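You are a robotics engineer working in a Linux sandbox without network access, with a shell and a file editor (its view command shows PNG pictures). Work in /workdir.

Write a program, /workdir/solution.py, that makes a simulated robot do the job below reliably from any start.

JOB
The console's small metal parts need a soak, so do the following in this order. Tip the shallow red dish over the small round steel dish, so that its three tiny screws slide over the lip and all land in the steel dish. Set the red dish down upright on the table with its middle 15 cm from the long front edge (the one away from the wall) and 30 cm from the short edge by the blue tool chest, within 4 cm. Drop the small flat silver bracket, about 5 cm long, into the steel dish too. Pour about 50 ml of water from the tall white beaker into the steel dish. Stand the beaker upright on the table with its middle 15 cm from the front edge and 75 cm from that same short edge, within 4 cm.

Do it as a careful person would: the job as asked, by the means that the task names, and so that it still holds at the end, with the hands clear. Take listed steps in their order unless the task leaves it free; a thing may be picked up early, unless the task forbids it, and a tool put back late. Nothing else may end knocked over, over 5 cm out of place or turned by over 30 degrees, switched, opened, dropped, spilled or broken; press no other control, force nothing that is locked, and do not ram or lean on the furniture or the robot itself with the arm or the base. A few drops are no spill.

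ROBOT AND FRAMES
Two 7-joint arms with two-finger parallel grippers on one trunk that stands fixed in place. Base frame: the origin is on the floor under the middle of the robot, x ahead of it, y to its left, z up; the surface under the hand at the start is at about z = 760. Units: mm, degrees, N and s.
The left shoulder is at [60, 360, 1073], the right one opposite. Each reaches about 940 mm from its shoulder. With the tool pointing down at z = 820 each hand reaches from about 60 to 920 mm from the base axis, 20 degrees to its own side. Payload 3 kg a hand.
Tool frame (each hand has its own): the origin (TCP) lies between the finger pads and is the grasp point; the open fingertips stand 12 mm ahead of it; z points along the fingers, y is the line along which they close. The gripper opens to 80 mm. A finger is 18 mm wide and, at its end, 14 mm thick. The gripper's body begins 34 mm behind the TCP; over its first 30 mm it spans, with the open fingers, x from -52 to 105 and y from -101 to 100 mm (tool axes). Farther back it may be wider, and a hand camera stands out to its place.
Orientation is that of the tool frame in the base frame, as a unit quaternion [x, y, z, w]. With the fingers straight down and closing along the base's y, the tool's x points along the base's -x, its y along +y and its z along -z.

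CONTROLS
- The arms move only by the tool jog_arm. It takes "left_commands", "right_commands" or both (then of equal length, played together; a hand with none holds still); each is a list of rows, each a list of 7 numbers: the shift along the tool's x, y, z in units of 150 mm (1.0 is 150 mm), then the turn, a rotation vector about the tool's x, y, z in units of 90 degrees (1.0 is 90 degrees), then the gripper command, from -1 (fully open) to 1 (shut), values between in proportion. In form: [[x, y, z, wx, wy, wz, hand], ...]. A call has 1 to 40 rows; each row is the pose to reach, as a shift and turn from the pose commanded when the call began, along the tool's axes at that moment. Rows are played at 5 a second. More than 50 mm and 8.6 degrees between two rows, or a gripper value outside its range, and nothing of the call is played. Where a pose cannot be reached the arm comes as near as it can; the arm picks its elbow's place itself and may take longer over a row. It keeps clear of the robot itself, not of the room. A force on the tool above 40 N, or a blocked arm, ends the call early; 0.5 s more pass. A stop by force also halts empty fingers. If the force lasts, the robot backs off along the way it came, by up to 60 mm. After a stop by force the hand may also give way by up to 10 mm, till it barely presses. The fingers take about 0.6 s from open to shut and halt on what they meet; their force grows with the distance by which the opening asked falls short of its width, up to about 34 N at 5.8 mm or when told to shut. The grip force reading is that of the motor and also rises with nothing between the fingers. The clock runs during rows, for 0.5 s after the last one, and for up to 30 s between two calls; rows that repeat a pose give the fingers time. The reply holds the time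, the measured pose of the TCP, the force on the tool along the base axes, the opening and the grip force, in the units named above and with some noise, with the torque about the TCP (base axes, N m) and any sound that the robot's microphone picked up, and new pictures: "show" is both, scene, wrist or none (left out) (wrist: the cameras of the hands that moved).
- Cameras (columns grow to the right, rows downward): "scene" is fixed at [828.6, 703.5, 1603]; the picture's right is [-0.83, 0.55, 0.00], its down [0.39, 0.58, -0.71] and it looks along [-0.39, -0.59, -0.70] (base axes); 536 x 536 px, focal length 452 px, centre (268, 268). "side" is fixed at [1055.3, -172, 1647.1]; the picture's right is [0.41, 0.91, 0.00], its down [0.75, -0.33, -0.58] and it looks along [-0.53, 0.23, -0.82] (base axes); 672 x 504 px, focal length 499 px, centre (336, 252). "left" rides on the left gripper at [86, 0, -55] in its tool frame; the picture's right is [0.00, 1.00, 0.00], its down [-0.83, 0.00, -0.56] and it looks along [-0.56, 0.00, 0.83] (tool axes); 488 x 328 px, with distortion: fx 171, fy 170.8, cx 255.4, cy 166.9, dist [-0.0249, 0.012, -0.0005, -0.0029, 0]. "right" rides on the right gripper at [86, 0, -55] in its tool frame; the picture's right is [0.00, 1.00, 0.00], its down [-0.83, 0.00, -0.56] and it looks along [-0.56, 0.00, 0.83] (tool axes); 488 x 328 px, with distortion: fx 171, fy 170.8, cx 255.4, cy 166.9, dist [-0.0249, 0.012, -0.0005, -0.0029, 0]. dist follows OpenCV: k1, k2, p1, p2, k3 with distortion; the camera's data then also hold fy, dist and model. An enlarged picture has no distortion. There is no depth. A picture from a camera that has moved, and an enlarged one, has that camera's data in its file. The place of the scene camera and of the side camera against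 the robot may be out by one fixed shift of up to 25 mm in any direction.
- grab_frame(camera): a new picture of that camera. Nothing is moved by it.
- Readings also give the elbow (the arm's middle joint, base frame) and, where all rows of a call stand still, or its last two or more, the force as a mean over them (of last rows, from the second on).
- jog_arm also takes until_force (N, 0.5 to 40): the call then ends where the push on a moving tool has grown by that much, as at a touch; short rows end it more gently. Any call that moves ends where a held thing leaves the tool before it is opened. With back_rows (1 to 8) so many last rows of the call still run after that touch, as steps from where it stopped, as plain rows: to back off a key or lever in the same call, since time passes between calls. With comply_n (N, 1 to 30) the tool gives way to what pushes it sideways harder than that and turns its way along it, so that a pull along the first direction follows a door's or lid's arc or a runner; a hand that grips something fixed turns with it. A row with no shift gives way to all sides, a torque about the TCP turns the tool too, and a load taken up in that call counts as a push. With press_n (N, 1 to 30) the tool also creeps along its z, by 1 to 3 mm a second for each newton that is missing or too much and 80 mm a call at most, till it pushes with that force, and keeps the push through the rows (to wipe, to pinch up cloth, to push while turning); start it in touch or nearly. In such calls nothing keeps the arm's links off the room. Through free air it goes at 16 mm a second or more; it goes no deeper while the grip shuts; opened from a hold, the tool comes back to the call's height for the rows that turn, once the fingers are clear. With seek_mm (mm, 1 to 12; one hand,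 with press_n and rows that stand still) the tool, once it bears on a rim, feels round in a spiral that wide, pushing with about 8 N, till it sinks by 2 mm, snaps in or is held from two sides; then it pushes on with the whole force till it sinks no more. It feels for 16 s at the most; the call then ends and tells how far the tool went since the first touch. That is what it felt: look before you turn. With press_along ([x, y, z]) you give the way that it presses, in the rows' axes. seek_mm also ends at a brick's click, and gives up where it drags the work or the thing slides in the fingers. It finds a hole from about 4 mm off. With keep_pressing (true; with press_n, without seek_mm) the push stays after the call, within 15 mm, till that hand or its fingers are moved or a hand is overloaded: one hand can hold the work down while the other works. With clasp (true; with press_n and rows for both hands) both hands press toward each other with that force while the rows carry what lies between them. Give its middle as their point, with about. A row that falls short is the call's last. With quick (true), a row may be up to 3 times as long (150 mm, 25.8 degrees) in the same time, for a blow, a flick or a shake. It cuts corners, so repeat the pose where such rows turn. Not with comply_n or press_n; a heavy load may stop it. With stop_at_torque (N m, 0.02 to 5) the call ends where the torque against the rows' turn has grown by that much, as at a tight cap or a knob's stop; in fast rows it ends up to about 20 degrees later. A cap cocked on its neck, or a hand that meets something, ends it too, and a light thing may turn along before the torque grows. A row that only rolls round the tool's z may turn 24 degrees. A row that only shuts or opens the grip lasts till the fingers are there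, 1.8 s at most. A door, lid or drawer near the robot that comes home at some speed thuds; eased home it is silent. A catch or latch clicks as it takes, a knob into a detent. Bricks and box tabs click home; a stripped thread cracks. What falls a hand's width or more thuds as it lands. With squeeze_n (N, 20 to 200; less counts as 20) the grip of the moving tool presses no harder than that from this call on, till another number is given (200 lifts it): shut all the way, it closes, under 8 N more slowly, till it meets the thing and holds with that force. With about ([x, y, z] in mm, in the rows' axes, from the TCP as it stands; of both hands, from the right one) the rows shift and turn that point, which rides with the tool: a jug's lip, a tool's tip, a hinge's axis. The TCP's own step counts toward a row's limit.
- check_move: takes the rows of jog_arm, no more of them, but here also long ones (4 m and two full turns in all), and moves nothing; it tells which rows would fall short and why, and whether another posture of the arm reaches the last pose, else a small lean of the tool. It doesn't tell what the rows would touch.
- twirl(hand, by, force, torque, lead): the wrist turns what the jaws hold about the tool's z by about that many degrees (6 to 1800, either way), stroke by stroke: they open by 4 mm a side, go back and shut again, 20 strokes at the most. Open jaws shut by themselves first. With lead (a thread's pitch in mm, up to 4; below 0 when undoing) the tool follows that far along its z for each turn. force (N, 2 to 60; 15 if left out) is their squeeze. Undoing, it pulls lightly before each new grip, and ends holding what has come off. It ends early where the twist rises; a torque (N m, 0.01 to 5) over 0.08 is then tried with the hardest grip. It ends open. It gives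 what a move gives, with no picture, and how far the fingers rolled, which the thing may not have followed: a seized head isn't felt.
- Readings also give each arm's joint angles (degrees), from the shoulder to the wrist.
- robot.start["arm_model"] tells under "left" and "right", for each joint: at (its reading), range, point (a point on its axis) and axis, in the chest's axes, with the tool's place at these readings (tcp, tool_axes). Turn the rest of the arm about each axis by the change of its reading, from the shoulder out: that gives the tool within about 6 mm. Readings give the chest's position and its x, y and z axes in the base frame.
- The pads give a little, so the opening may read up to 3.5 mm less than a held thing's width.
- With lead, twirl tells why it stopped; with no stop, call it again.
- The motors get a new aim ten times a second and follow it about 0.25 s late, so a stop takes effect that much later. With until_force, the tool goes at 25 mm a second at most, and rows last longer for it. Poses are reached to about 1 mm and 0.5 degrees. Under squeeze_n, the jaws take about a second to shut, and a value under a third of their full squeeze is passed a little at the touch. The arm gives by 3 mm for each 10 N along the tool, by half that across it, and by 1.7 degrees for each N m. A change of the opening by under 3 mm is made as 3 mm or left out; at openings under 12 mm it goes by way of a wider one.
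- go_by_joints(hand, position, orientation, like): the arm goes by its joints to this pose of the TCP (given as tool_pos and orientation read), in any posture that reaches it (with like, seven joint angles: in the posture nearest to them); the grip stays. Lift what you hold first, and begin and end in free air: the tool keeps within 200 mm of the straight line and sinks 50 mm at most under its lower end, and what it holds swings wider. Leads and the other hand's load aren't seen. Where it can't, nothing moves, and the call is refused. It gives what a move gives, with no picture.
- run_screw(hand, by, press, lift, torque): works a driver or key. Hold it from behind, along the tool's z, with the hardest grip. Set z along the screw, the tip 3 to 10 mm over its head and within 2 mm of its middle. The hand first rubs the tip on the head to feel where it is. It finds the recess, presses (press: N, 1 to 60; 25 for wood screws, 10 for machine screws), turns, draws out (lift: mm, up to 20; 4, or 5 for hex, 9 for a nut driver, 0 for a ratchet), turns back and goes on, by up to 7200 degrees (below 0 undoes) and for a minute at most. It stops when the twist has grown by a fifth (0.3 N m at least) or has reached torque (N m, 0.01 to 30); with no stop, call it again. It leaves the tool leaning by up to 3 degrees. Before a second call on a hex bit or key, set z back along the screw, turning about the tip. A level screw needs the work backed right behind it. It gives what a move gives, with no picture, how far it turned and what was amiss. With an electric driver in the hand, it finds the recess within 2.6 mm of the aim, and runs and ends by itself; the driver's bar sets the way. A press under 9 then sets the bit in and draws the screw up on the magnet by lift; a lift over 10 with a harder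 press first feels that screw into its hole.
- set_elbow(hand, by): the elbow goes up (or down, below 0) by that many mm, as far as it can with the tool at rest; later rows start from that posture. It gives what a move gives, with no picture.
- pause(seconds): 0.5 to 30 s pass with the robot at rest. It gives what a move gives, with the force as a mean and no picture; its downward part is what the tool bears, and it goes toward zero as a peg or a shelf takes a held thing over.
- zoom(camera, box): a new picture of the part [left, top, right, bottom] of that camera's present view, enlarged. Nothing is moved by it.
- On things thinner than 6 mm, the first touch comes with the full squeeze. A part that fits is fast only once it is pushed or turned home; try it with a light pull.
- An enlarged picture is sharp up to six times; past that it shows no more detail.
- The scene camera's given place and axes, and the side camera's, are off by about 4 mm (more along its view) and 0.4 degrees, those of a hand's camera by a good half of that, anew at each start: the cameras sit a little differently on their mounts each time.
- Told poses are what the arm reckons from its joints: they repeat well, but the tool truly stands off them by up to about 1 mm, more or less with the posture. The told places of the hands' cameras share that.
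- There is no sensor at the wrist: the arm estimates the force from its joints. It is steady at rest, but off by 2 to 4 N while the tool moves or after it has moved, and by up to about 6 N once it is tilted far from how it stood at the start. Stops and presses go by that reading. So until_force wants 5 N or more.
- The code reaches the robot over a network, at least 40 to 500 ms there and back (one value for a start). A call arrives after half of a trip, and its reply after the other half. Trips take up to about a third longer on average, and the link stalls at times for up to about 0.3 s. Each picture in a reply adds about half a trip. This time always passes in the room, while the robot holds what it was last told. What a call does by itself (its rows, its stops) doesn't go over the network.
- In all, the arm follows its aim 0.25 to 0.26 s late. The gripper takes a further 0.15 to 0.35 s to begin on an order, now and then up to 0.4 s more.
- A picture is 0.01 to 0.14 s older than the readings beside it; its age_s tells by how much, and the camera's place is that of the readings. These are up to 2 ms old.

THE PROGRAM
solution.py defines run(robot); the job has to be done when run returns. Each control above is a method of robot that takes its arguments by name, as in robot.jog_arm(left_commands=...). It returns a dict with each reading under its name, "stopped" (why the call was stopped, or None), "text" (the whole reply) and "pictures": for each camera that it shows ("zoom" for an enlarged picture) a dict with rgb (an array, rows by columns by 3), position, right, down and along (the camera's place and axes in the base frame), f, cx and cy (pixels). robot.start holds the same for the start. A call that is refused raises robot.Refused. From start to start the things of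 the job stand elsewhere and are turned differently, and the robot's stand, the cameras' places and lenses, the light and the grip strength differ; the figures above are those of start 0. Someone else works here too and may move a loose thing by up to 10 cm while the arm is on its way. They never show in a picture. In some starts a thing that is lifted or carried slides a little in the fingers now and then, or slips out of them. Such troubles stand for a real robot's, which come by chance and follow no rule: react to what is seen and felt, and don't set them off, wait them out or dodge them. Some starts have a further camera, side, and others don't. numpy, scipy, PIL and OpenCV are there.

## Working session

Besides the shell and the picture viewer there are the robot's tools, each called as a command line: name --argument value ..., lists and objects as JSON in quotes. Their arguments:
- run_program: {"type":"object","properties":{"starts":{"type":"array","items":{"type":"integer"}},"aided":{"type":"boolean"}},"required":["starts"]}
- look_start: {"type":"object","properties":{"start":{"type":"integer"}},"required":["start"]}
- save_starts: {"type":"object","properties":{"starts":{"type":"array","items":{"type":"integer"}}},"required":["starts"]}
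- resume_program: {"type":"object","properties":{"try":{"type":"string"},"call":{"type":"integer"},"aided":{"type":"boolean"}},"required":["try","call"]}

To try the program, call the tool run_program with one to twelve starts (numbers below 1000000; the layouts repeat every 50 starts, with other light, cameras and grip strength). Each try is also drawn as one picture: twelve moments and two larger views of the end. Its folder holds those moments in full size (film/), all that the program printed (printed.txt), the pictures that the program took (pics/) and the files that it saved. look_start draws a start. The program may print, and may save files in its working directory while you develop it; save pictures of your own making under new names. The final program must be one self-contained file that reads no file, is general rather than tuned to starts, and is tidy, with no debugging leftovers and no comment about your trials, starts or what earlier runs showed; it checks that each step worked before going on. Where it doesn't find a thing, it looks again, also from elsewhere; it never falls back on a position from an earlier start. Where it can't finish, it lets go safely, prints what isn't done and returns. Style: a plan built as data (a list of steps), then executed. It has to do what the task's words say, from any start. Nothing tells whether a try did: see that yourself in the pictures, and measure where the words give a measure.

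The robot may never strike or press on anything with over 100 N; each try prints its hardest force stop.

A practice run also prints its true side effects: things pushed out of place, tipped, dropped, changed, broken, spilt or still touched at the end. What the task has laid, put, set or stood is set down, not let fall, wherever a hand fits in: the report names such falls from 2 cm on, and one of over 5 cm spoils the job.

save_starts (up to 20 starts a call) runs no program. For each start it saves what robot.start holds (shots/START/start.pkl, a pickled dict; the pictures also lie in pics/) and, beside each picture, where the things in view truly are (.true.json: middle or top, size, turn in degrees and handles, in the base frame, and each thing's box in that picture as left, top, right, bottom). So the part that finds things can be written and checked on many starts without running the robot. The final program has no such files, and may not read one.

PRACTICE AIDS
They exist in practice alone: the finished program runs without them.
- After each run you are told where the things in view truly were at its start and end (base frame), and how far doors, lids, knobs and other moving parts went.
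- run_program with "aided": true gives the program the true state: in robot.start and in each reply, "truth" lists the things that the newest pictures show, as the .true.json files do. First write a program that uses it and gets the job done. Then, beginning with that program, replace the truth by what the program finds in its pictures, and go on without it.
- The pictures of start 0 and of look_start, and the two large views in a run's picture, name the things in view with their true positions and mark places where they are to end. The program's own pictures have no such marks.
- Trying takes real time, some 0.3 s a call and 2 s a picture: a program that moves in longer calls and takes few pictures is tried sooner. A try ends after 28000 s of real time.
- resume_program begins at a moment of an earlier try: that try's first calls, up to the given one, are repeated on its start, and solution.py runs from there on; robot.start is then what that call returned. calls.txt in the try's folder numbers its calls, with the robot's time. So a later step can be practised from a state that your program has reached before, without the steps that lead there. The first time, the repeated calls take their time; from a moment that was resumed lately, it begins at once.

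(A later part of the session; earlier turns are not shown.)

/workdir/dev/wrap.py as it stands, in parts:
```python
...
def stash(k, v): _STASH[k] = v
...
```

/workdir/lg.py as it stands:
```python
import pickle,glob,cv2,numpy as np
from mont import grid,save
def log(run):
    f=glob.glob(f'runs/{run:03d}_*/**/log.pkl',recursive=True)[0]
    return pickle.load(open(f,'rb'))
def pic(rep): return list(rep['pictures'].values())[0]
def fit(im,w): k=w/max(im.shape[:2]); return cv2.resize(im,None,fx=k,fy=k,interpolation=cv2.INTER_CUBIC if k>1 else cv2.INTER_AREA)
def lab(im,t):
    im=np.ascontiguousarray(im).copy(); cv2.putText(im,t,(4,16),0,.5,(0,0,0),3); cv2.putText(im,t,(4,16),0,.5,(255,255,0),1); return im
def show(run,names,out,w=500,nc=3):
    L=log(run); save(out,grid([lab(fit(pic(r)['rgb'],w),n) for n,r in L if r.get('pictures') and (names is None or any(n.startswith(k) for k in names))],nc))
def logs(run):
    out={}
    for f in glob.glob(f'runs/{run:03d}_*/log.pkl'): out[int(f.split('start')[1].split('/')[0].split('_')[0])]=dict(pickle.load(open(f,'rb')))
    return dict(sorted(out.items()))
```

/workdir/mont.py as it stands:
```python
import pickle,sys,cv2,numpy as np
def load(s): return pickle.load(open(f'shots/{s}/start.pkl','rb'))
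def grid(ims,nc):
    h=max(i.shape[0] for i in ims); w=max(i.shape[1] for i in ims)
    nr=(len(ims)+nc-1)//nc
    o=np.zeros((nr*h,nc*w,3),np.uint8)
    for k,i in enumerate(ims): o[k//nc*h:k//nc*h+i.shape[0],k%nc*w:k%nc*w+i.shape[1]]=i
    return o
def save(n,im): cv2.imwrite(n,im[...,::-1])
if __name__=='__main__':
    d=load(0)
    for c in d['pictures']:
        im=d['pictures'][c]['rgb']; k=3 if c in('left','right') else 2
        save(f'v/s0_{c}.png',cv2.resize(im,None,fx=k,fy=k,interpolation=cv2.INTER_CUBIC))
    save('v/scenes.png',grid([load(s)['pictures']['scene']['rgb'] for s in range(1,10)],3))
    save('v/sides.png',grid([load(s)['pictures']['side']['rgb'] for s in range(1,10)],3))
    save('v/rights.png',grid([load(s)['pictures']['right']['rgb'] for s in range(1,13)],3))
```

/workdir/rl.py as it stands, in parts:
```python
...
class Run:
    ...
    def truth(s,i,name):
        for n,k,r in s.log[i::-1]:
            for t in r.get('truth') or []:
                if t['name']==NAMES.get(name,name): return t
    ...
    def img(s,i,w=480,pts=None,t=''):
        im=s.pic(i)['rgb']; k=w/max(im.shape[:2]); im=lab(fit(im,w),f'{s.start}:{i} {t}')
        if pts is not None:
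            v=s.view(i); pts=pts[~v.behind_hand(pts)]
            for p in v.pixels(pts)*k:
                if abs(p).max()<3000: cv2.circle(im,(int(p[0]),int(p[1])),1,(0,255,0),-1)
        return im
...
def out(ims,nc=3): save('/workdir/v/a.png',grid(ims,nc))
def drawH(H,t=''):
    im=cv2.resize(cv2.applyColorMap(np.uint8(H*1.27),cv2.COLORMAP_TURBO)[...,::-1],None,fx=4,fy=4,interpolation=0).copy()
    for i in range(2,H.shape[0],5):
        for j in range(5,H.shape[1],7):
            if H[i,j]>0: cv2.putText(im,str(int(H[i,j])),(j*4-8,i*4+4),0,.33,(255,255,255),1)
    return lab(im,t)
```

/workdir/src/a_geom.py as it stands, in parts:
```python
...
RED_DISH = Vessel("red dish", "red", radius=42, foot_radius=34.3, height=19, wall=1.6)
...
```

View /workdir/v/a.png

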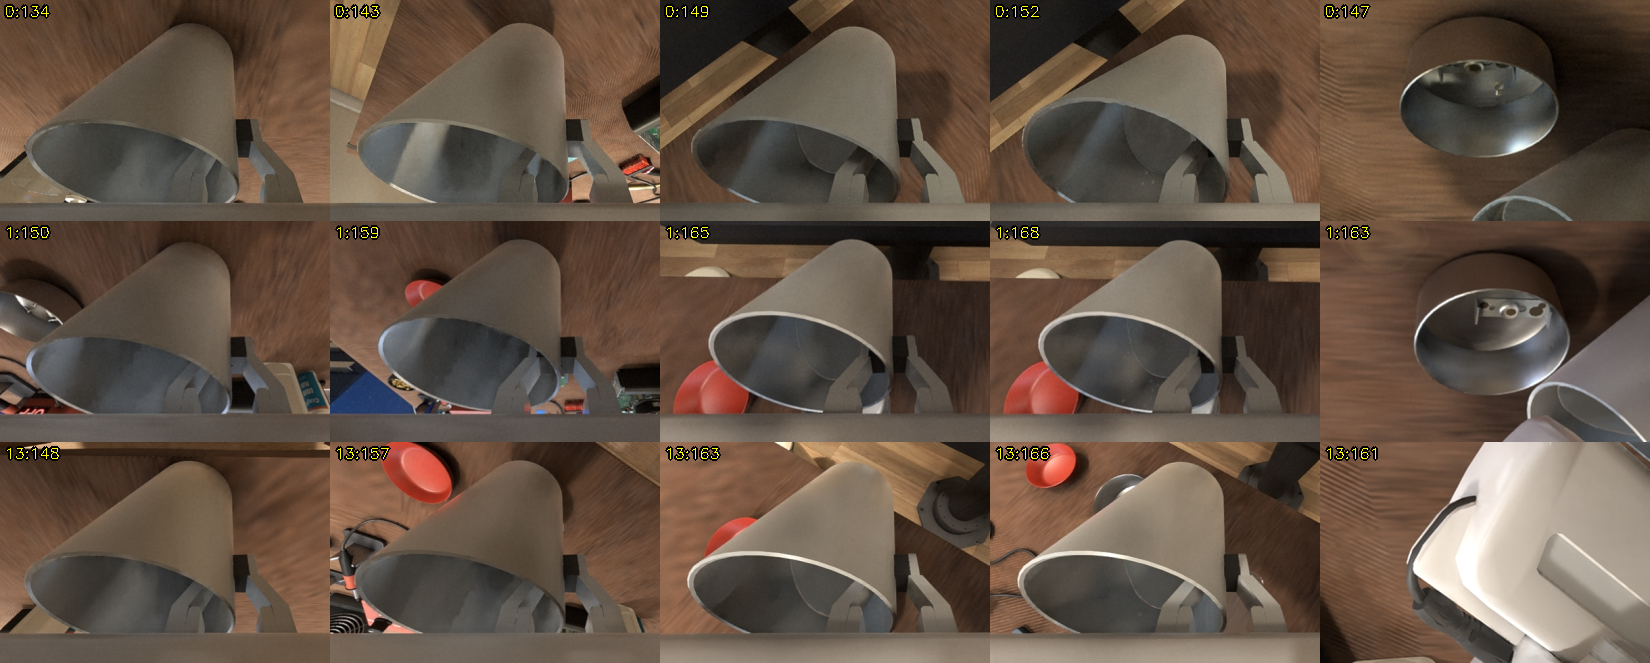

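```bash
cd /workdir && python -c "
from rl import *
ims=[]
for s in (29,37,8,36):
    r=Run(13,s); c=r.truth(40,RED_DISH)['centre']; i,j=int((c[0]-100)/5),int((c[1]+800)/5)
    ims.append(drawH(r.stash['relief'][i-50:i+30,j-45:j+80],str(s)))
r=Run(13,8); ims+=[r.img(96,500),r.img(94,500)]
out(ims,3)
r=Run(13,37)
for i in list(range(52,58))+list(range(158,163)): print(i,r.log[i][0],r.log[i][2]['text'][:330] if r.log[i][0]=='check_move' else '')
"
```

```text
52 check_move right hand would fall short: row 3, 4 (row 3: the arm is stretched; short by 30.0 mm and 3.0 degrees; another posture of the arm reaches the last pose)
53 check_move right hand would fall short: row 3, 4 (row 3: the arm is stretched; short by 25.0 mm and 2.0 degrees; another posture of the arm reaches the last pose)
54 check_move right hand would fall short: row 3, 4 (row 3: the arm is stretched; short by 49.0 mm and 5.0 degrees; another posture of the arm reaches the last pose)
55 check_move right hand would fall short: row 3, 4, 5, 6 (row 3: joint 7 at its end (1 is at the shoulder); short by 46.0 mm and 24.0 degrees; another posture of the arm reaches the last pose)
56 check_move right hand would fall short: row 3 (row 3: the arm is stretched; short by 7.0 mm and 4.0 degrees; another posture of the arm reaches the last pose)
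57 check_move right hand would fall short: row 3, 4, 5, 6 (row 3: joint 7 at its end (1 is at the shoulder); short by 49.0 mm and 23.0 degrees; another posture of the arm reaches the last pose)
158 check_move left hand would fall short: row 4 (row 4: the arm would meet the robot's body; short by 50.0 mm and 0.0 degrees; no clear posture reaches the last pose from here; it does with the tool turned by [0.0, 15.0, 0.0] degrees about the base axes)
159 check_move left hand would fall short: row 4 (row 4: the arm would meet the robot's body; short by 37.0 mm and 0.0 degrees; no clear posture reaches the last pose from here; it does with the tool turned by [0.0, 15.0, 0.0] degrees about the base axes)
160 check_move left hand would fall short: row 4 (row 4: the arm would meet the robot's body; short by 41.0 mm and 0.0 degrees; no clear posture reaches the last pose from here; it does with the tool turned by [-7.0, 13.0, 0.0] degrees about the base axes)
161 check_move left hand would fall short: row 4 (row 4: the arm would meet the robot's body; short by 41.0 mm and 0.0 degrees; no clear posture reaches the last pose from here; it does with the tool turned by [-7.0, 13.0, 0.0] degrees about the base axes)
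162 check_move left hand would fall short: row 4 (row 4: the arm would meet the robot's body; short by 41.0 mm and 0.0 degrees; no clear posture reaches the last pose from here; it does with the tool turned by [-7.0, 13.0, 0.0] degrees about the base axes)
```

View /workdir/v/a.png

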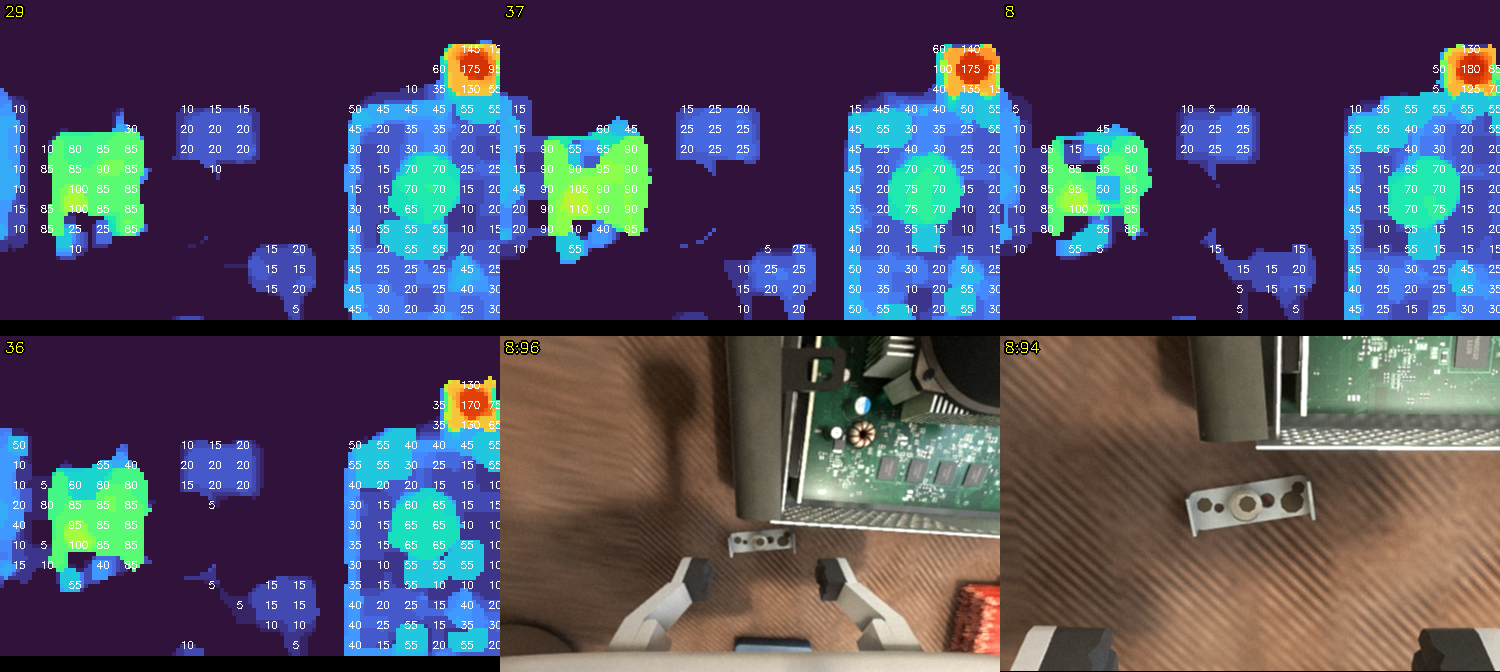

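```bash
cd /workdir && ls && cat mk.sh && wc -l src/*.py dev/*.py && cat src/a_geom.py && cat dev/wrap.py
```

```text
dev
lg.py
m1.py
m2.py
m3.py
m4.py
mk.sh
mont.py
pics
rl.py
runs
shots
solution.py
src
start0
t1.py
t2.py
t3.py
tt.py
v
#!/bin/bash
cd /workdir; cat src/*.py dev/wrap.py "$@" > solution.py; python -c "import solution"
  178 src/a_geom.py
  303 src/b_vision.py
  300 src/c_hand.py
  321 src/d_job.py
   55 dev/base.py
   20 dev/e1.py
   30 dev/e2.py
   47 dev/e3.py
   20 dev/e4.py
   45 dev/e5.py
    9 dev/e6.py
   39 dev/wrap.py
    6 dev/x1.py
 1373 total
"""Put the console's screws and bracket into the steel dish and add 50 ml of water.

The job is the list PLAN at the end of this file. Lengths are in mm, angles in
degrees, and poses are 4 x 4 matrices in the robot's base frame.
"""
import re
from collections import namedtuple
from dataclasses import dataclass
from itertools import product
from operator import attrgetter

import cv2
import numpy as np
from numpy.linalg import inv, norm
from scipy import ndimage, optimize
from scipy.spatial.transform import Rotation

TABLE_Z = 760.0


class Setback(Exception):
    """A step did not work this time and may be tried again."""


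class OutOfReach(Setback):
    """A hand has no way to where it is wanted."""


class Unfinished(Exception):
    """The job cannot be taken any further."""


# ---------------------------------------------------------------- geometry

def shift(x, y, z):
    pose = np.eye(4)
    pose[:3, 3] = x, y, z
    return pose


def turn(axis, angle):
    pose = np.eye(4)
    pose[:3, :3] = Rotation.from_euler(axis, angle, degrees=True).as_matrix()
    return pose


DOWN = turn("y", 180)


def raised(pose, by):
    return shift(0, 0, by) @ pose


def at_height(pose, z):
    return raised(pose, z - pose[2, 3])


def moved(pose, points):
    return np.asarray(points, float) @ pose[:3, :3].T + pose[:3, 3]


def xyz(x, y, z):
    return np.stack(np.broadcast_arrays(x, y, z), axis=-1).astype(float)


def around(radius, angle, z=0.0):
    return xyz(radius * np.cos(np.radians(angle)), radius * np.sin(np.radians(angle)), z)


def rotation_between(a, b):
    """The rotation vector that turns pose a into pose b, in a's axes."""
    return Rotation.from_matrix(a[:3, :3].T @ b[:3, :3]).as_rotvec(degrees=True)


def apart(a, b):
    """Distance and angle between two poses."""
    return norm(a[:3, 3] - b[:3, 3]), norm(rotation_between(a, b))


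def blend(a, b, share):
    pose = shift(*(a[:3, 3] + share * (b[:3, 3] - a[:3, 3])))
    part = Rotation.from_rotvec(share * rotation_between(a, b), degrees=True)
    pose[:3, :3] = a[:3, :3] @ part.as_matrix()
    return pose


def stepped(start, poses, step, swing):
    """The way from start through the poses, in steps of at most step mm and swing degrees."""
    way = []
    for a, b in zip([start, *poses], poses):
        distance, angle = apart(a, b)
        count = max(1, int(np.ceil(max(distance / step, angle / swing))))
        way += [blend(a, b, (k + 1) / count) for k in range(count)]
    return way


def standing(pose, thing):
    """The thing upright on the table under the pose."""
    heading = 0 if isinstance(thing, Vessel) else np.degrees(np.arctan2(pose[1, 0], pose[0, 0]))
    return shift(*pose[:2, 3], TABLE_Z + thing.height) @ turn("z", heading)


def gap(a, b):
    """The level distance between two poses."""
    return norm(a[:2, 3] - b[:2, 3])


def tilt_of(pose):
    return np.degrees(np.arccos(np.clip(pose[2, 2], -1, 1)))


def box_points(*spans):
    """Points on the faces of a box, given by its spans along x, y and z."""
    axes = [np.linspace(low, high, 2 + int((high - low) / 12)) for low, high in spans]
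    points = np.array(list(product(*axes)))
    return points[(points[..., None] == spans).any(axis=(1, 2))]


# ---------------------------------------------------------------- the things

@dataclass(frozen=True)
class Vessel:
    """A round vessel. Its frame lies in the middle of its rim, with z up."""
    name: str
    colour: str
    radius: float
    foot_radius: float
    height: float
    wall: float

    @property
    def flare(self):
        return np.degrees(np.arctan2(self.radius - self.foot_radius, self.height))

    def outer(self, depth):
        return self.radius - (self.radius - self.foot_radius) * depth / self.height

    def inner(self, depth):
        return self.outer(depth) - self.wall

    def outline(self):
        depth = np.linspace(0, self.height, 3 + int(self.height / 10))[:, None]
        return around(self.outer(depth), np.arange(0, 360, 15), -depth).reshape(-1, 3)

    def volume(self, level, tilt=0.0):
        """Millilitres under a surface that meets the wall's low side level mm under the rim."""
        depth = np.linspace(level, self.height - self.wall, 500)
        radius = self.inner(depth)
        chord = self.inner(level) - (depth - level) / max(np.tan(np.radians(tilt)), 1e-9)
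        half = np.arccos(np.clip(chord / radius, -1, 1))
        area = radius ** 2 * (half - np.sin(2 * half) / 2)
        return area.mean() * (depth[-1] - depth[0]) / 1000

    def brim_tilt(self, millilitres):
        """The tilt at which so much water just reaches the lip."""
        tilts = np.arange(88, 0, -0.5)
        return np.interp(millilitres, [self.volume(0, tilt) for tilt in tilts], tilts)


@dataclass(frozen=True)
class Plate:
    """A small flat part. Its frame lies in the middle of its top, with x along it."""
    name: str
    length: float
    width: float
    height: float

    def outline(self):
        x, y = self.length / 2, self.width / 2
        return box_points((-x, x), (-y, y), (-self.height, 0))


RED_DISH = Vessel("red dish", "red", radius=42, foot_radius=34.3, height=19, wall=1.6)
STEEL_DISH = Vessel("steel dish", "grey", radius=45, foot_radius=42, height=35, wall=1)
BEAKER = Vessel("beaker", "grey", radius=48, foot_radius=44.3, height=130, wall=2.2)
BRACKET = Plate("bracket", length=44, width=14, height=10)




# ---- development wrapper
import pickle, traceback
np.set_printoptions(precision=1, suppress=True, linewidth=200)
_LOG, _NOTES, _STASH, _TRUTH = [], [], {}, {}
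_NAMES = {RED_DISH: 'screw dish', STEEL_DISH: 'steel rinse dish', BEAKER: 'water beaker', BRACKET: 'drive bracket', 'table': 'work table'}
def note(*a):
    t = next((r['time_s'] for n, k, r in _LOG[::-1] if 'time_s' in r), 0)
    _NOTES.append('[%d %.0fs] ' % (len(_LOG) - 1, t) + ' '.join('%.2f' % v if isinstance(v, (float, np.floating)) else str(v) for v in a))
def stash(k, v): _STASH[k] = v
def error(thing, pose):
    t = _TRUTH.get(_NAMES[thing])
    if not t: return ''
    if thing == 'table': return 'err %s' % (pose[:2, 3] - (np.array(t['centre'][:2]) - [520, 870]))
    o = 'err %s' % (moved(pose, (0, 0, -thing.height / 2)) - t['centre'])
    if thing is BRACKET: o += ' %.0f deg' % ((np.degrees(np.arctan2(pose[1, 0], pose[0, 0])) - t['yaw'] + 90) % 180 - 90)
    return o + ' tilt %.0f/%s' % (tilt_of(pose), t.get('tilt'))
class _Rec:
    def __init__(s, r):
        s.r = r; s.start = r.start; s.Refused = r.Refused; s.add('start', {}, r.start)
    def add(s, n, kw, rep):
        _LOG.append((n, kw, rep)); _TRUTH.update({t['name']: t for t in rep.get('truth') or []})
        if rep.get('stopped'): note('STOP', rep['stopped'][:110])
        for l in rep.get('text', '').split('\n'):
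            if 'sound' in l or 'heard' in l: note('SOUND', l)
    def __getattr__(s, n):
        def f(**kw):
            try: rep = getattr(s.r, n)(**kw)
            except s.Refused as e:
                _LOG.append((n, kw, {'text': 'refused ' + str(e)})); note('REFUSED', n, e); raise
            s.add(n, kw, rep); return rep
        return f
_run = run
def run(robot):
    try: _run(_Rec(robot))
    except Exception:
        note(traceback.format_exc()); print(traceback.format_exc()[-400:])
    pickle.dump((_LOG, _STASH), open('log.pkl', 'wb')); open('notes.txt', 'w').write('\n'.join(_NOTES) + '\n')
```

```bash
cd /workdir && cat src/b_vision.py
```

```text
# ---------------------------------------------------------------- pictures

def ramp(value, low, high):
    return np.clip((value - low) / (high - low), 0, 1)


class View:
    """A picture that is read at points in space.

    Its layers hold, per pixel, the tone (log red/green, log green/blue, log green, each
    less that of the brown table top) and how far the pixel is table, grey or red.
    """

    def __init__(self, picture, tool=None, opening=0.0):
        self.camera, self.tool, self.opening = picture, tool, opening
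        self.eye = np.array(picture["position"], float)
        self.axes = np.array([picture[axis] for axis in ("right", "down", "along")], float)
        self.size = np.array(picture["rgb"].shape[1::-1])
        logs = np.log(cv2.GaussianBlur(np.float32(picture["rgb"]), (0, 0), 0.6) + 8)
        tone = np.dstack([logs[..., 0] - logs[..., 1], logs[..., 1] - logs[..., 2], logs[..., 1]])
        brown = np.float32([0.31, 0.27, 4.45])
        brownish = (abs(tone - brown) < [0.12, 0.15, 0.5]).all(axis=-1)
        if brownish.mean() > 0.1:
            brown = np.median(tone[brownish], axis=0)
        tone -= brown
        redder, yellower, lighter = tone.transpose(2, 0, 1)
        table = (abs(redder) < 0.12) & (abs(yellower) < 0.12) & (redder + yellower > -0.17)
        self.layers = {
            "tone": tone,
            "marks": np.tanh((tone - 0.8 * cv2.GaussianBlur(tone, (0, 0), 3)) * np.float32([4, 4, 3])),
            "table": np.float32(table & (lighter > -0.65) & (lighter < 0.55)),
            "grey": ramp(-redder - yellower, 0.15, 0.35) * ramp(redder, -0.6, -0.45)
            * ramp(-redder, 0.02, 0.12),
            "red": ramp(redder - yellower, 0.1, 0.35) * ramp(redder, -0.15, 0.05),
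        }

    def pixels(self, points):
        camera = self.camera
        local = (np.asarray(points, float) - self.eye) @ self.axes.T
        depth = np.maximum(local[..., 2], 1.0)
        x, y = local[..., 0] / depth, local[..., 1] / depth
        if camera.get("dist") is not None:
            k1, k2, p1, p2, k3 = camera["dist"]
            r2 = x * x + y * y
            gain = 1 + r2 * (k1 + r2 * (k2 + r2 * k3))
            x, y = (x * gain + 2 * p1 * x * y + p2 * (r2 + 2 * x * x),
                    y * gain + p1 * (r2 + 2 * y * y) + 2 * p2 * x * y)
        return np.stack([camera["cx"] + camera["f"] * x,
                         camera["cy"] + camera.get("fy", camera["f"]) * y], axis=-1)

    def behind_hand(self, points):
        """Which points the camera's own fingers and gripper body hide."""
        hidden = np.zeros(points.shape[:-1], bool)
        if self.tool is not None:
            eye = moved(inv(self.tool), self.eye)
            rays = moved(inv(self.tool), points) - eye
            for face in (10, -10):
                share = (face - eye[0]) / np.minimum(rays[..., 0], -1e-6)
                y, z = eye[1] + share * rays[..., 1], eye[2] + share * rays[..., 2]
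                beside = abs(y) - self.opening / 2
                finger = (z < 16) & (beside > -3) & (beside < 18 + 14 * ramp(-z, 0, 20))
                hidden |= (share < 1) & (finger | (z < -31 - face / 5))
        return hidden

    def blank_out(self, points):
        """Take the outline of the points out of sight."""
        outline = cv2.convexHull(np.int32(np.clip(self.pixels(points), -5000, 5000)))
        inside = cv2.fillConvexPoly(np.zeros(self.size[::-1], np.uint8), outline, 1) > 0
        for layer in self.layers.values():
            layer[inside] = np.nan

    def read(self, layer, points):
        """A layer's values at a 2-d array of points; NaN where a point is not in sight."""
        where = self.pixels(points)
        lost = ((where < 1) | (where > self.size - 1)).any(axis=-1) | self.behind_hand(points)
        where = np.float32(np.clip(where, 0, self.size) - 0.5)
        values = cv2.remap(self.layers[layer], where[..., 0], where[..., 1], cv2.INTER_LINEAR)
        values[lost] = np.nan
        return values


class Patch:
    """A level rectangle of the room, in square cells."""

    def __init__(self, low, high, cell):
        self.cell = cell
        self.x = np.arange(low[0], high[0], cell)[:, None]
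        self.y = np.arange(low[1], high[1], cell)[None, :]

    @classmethod
    def about(cls, pose, reach, cell):
        return cls(pose[:2, 3] - reach, pose[:2, 3] + reach, cell)

    def points(self, z):
        return xyz(self.x, self.y, z)

    def cells(self, points):
        """Row and column of the cells nearest to the points."""
        first, last = (self.x[0, 0], self.y[0, 0]), (self.x.size - 1, self.y.size - 1)
        index = np.clip(np.rint((points[..., :2] - first) / self.cell), 0, last).astype(int)
        return index[..., 0], index[..., 1]

    def offsets(self, reach):
        """The x and y of the cells of a kernel that reaches so far from its middle."""
        count = int(reach / self.cell) + 1
        return np.mgrid[-count:count + 1, -count:count + 1] * self.cell

    def peak(self, score):
        row, column = np.unravel_index(np.argmax(score), score.shape)
        return score[row, column], self.x[row, 0], self.y[0, column]


WORKSPACE = ((100, -800), (1050, 800))


def correlate(image, kernel):
    return cv2.filter2D(np.float32(np.nan_to_num(image)), -1, np.float32(kernel),
                        borderType=cv2.BORDER_CONSTANT)


def mean_over(image, mask):
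    return correlate(image, mask / mask.sum())


# ---------------------------------------------------------------- finding things

def find_edge(views, inward, span):
    """The table's edge whose inward normal is near the angle inward: sharpness, normal, offset.

    The edge is the sharp line at which the longest stretch of plain table top begins.
    """
    offsets = np.arange(-900, 700, 2.0)[:, None]
    best = (0.0, None, None)
    for angle in inward + np.arange(-12, 12.1, 0.5):
        points = moved(turn("z", angle), xyz(offsets, np.arange(*span, 10), TABLE_Z))
        tone = np.hstack([view.read("tone", points) for view in views]) * [3, 3, 1]
        table = np.hstack([view.read("table", points) for view in views]) > 0.5
        step = norm(np.roll(tone, 2, axis=0) - np.roll(tone, -2, axis=0), axis=-1)
        seen = np.maximum(np.isfinite(step).sum(axis=1), 15)
        sharp = np.nansum(ramp(step, 0.15, 0.45), axis=1) / seen
        stretches, count = ndimage.label((sharp < 0.4) & (table.sum(axis=1) / seen > 0.5))
        if count:
            first = np.argmax(stretches == 1 + np.bincount(stretches)[1:].argmax())
            line = sharp * (abs(np.arange(len(sharp)) - first + 2) <= 2)
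            if line.sum() / 5 > best[0]:
                best = (line.sum() / 5, around(1, angle)[:2], offsets[line.argmax(), 0])
    return best


def find_table(views):
    """The frame of the table's front right corner: x away from the front edge, y to the left."""
    rightmost = sorted(views, key=lambda view: view.eye[1])[:2]
    sharp_front, front, front_offset = find_edge(views, 0, (-450, 500))
    sharp_side, side, side_offset = find_edge(rightmost, 90, (-750, -380))
    if min(sharp_front, sharp_side) < 0.4 or abs(front @ side) > 0.07:
        return None
    corner = np.linalg.solve([front, side], [front_offset, side_offset])
    return shift(*corner, TABLE_Z) @ turn("z", np.degrees(np.arctan2(front[1], front[0])))


def best_views(scores):
    """The mean of the three best views' scores in each cell."""
    return np.sort(scores, axis=0)[-3:].mean(axis=0)


def spot_vessel(views, patch, allowed, vessel):
    """Where a round rim of the vessel's size, height and colour shows best: score and pose."""
    x, y = patch.offsets(vessel.radius + 14)
    radius, bearing = np.hypot(x, y), np.arctan2(y, x)
    rim = np.exp(-((radius - vessel.radius) / 2.5) ** 2)
    rim /= rim.sum()
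    outside = abs(radius - vessel.radius - 9) < 4
    points = patch.points(TABLE_Z + vessel.height)
    scores = []
    for view in views:
        tone = view.read("tone", points) * [3, 3, 1]
        dx, dy = np.gradient(tone, patch.cell, axis=(0, 1))
        energy = (dx * dx + dy * dy).sum(axis=-1) + 0.04 ** 2
        roundness = (correlate((dx * dx - dy * dy).sum(axis=-1) / energy, rim * np.cos(2 * bearing))
                     + correlate((2 * dx * dy).sum(axis=-1) / energy, rim * np.sin(2 * bearing)))
        colour = view.read(vessel.colour, points)
        filled = mean_over(colour, radius < vessel.radius - 2) - 0.7 * mean_over(colour, outside)
        found = np.maximum(roundness, 0) * np.maximum(filled, 0)
        scores.append((found + 3 * ndimage.maximum_filter(found, 3)) / 4)
    best, x, y = patch.peak(best_views(scores) * allowed)
    return best, shift(x, y, TABLE_Z + vessel.height)


def spot_plate(views, patch, allowed, plate, angles=range(0, 180, 15)):
    """Where a silvery strip of the plate's size lies on bare table: score and pose."""
    x, y = patch.offsets(plate.length / 2 + 20)
    points = patch.points(TABLE_Z + 2)
    layers = []
    for view in views:
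        redder, yellower, lighter = view.read("tone", points).transpose(2, 0, 1)
        shade = np.minimum(ndimage.gaussian_filter(np.nan_to_num(lighter), 10 / patch.cell), 0)
        shaded = (lighter < -0.45) & (abs(redder + 0.06) < 0.18) & (abs(yellower + 0.06) < 0.2)
        bare = np.nan_to_num(np.maximum(view.read("table", points), shaded), nan=0.8)
        layers.append((view.read("grey", points) * ramp(lighter - shade, -0.25, 0.15), bare))
    found = []
    for angle in angles:
        along, across, _ = np.moveaxis(abs(moved(turn("z", -angle), xyz(x, y, 0))), -1, 0)
        beyond = np.maximum(along - plate.length / 2, across - plate.width / 2)
        strip = ramp(-beyond, -patch.cell / 2, patch.cell / 2)
        scores = []
        for silver, bare in layers:
            filled = (np.sqrt(np.maximum(mean_over(silver, strip * (along < plate.length / 4))
                                         * mean_over(silver, strip * (along >= plate.length / 4)), 0))
                      - mean_over(silver, (beyond < 6) * (1 - strip)))
            scores.append(np.maximum(filled, 0) * mean_over(bare, abs(beyond - 9) < 3) ** 3)
        found.append((*patch.peak(best_views(scores) * allowed), angle))
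    best, x, y, angle = max(found)
    return best, shift(x, y, TABLE_Z + plate.height) @ turn("z", angle)


def fit_rim(view, vessel, posed, values):
    """Fit the values of a vessel's pose posed(*values) to the outer edge of its rim.

    Returns the values and the share of the visible rim that agrees with them.
    """
    angles = np.arange(0, 360, 2.0)
    contrast = {RED_DISH: (1, -0.5, 0), STEEL_DISH: (-1, -1, 0), BEAKER: (-1, -1, 1)}[vessel]

    def misfit(values):
        normal, middle = posed(*values)[:3, 2:].T
        hits = view.eye + rays * ((middle - view.eye) @ normal / (rays @ normal))[:, None]
        return norm(hits - middle, axis=1) - vessel.radius

    for span in (10, 6, 3, 1.5):
        radii, cell = np.linspace(vessel.radius - span, vessel.radius + span, 61, retstep=True)
        ring = moved(posed(*values), around(radii[:, None], angles))
        signal = view.read("tone", ring) @ contrast
        seen = np.flatnonzero(np.isfinite(signal).all(axis=0))
        if len(seen) < len(angles) / 4:
            return values, 0.0
        rise = ndimage.gaussian_filter1d(signal[:, seen], 0.4 / cell, axis=0, order=1)
        rays = ring[rise.argmin(axis=0), seen] - view.eye
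        values = optimize.least_squares(misfit, values, loss="cauchy", f_scale=span / 6).x
    return values, np.mean(abs(misfit(values)) < 0.5)


def water_level(view, vessel, pose):
    """How far under the rim the far wall turns darker and bluer, or None if it nowhere does."""
    away = moved(inv(pose), view.eye)
    angles = np.degrees(np.arctan2(-away[1], -away[0])) + np.arange(-60, 61)
    depths, cell = np.linspace(8, vessel.height - 12, 1000, retstep=True)
    wall = around(vessel.inner(depths[:, None]), angles, -depths[:, None])
    tone = view.read("tone", moved(pose, wall))
    mouth = away + (wall - away) * (away[2] / (away[2] + depths))[:, None, None]
    tone[norm(mouth, axis=-1) > vessel.inner(0) - 3] = np.nan
    fine, broad = (np.nan_to_num(ndimage.gaussian_filter1d(tone, blur / cell, axis=0, order=1))
                   / cell for blur in (0.5, 1.2))
    darker = np.clip(-fine[..., 2], -0.08, 0.08).mean(axis=1)
    bluer = -(broad[..., 0] + broad[..., 1] / 2).mean(axis=1)
    line = np.argmax(darker * (abs(depths - depths[bluer.argmax()]) < 2))
    return depths[line] if bluer.max() > 0.004 and darker[line] > 0.01 else None


def surface_points(view, neighbours):
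    """Points on the clutter: along each sight line, where a neighbouring view shows the same."""
    patch = Patch(view.eye[:2] + (-120, -330), view.eye[:2] + (430, 330), 2.5)
    ground = patch.points(TABLE_Z)
    upward = (view.eye - ground) / (view.eye[2] - TABLE_Z)
    marks = view.read("marks", ground)
    rises = np.arange(0, 200, 5.0)
    costs = []
    for rise in rises:
        sides = []
        for other in neighbours:
            difference = abs(other.read("marks", ground + rise * upward) - marks)
            difference = np.fmin(cv2.transform(difference, np.ones((1, 3))), 0.8)
            sides.append(sum(cv2.GaussianBlur(difference, (0, 0), blur) for blur in (1.5, 4)))
        costs.append(np.min(sides, axis=0) + 0.3 * np.max(sides, axis=0))
    costs = np.array(costs)
    rise = rises[costs.argmin(axis=0)]
    rival = np.where(abs(rises[:, None, None] - rise) > 15, costs, np.inf).min(axis=0)
    sure = (costs.min(axis=0) < 0.8 * rival) & (view.read("table", ground) < 0.5)
    return (ground + rise[..., None] * upward)[sure]


def measure_relief(sweeps, patch):
    """The clutter's height over the table in each cell, as at least two views find it.

    Plain things give no height. They are taken to rise until the table shows past them.
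    """
    maps = []
    for views in sweeps:
        for index, view in enumerate(views):
            neighbours = views[max(index - 1, 0):index] + views[index + 1:index + 2]
            points = surface_points(view, neighbours)
            see_through = sum(other.read("table", points[None])[0] > 0.9 for other in views)
            points = points[see_through < 2]
            heights = np.zeros((patch.x.size, patch.y.size))
            np.maximum.at(heights, patch.cells(points), points[:, 2] - TABLE_Z)
            maps.append(ndimage.grey_closing(heights, 3))
    measured = ndimage.grey_closing(ndimage.median_filter(np.sort(maps, axis=0)[-2], 3), 5)
    solid, assumed = ndimage.minimum_filter(measured, 3) < 10, 0
    for rise in range(0, 55, 5):
        table = np.array([view.read("table", patch.points(TABLE_Z + rise))
                          for views in sweeps for view in views])
        solid &= ((table > 0.9).sum(axis=0) == 0) & (np.isfinite(table).sum(axis=0) > 1)
        assumed += 5 * solid
    return np.maximum(measured, ndimage.grey_opening(ndimage.median_filter(assumed, 3), 4))
```

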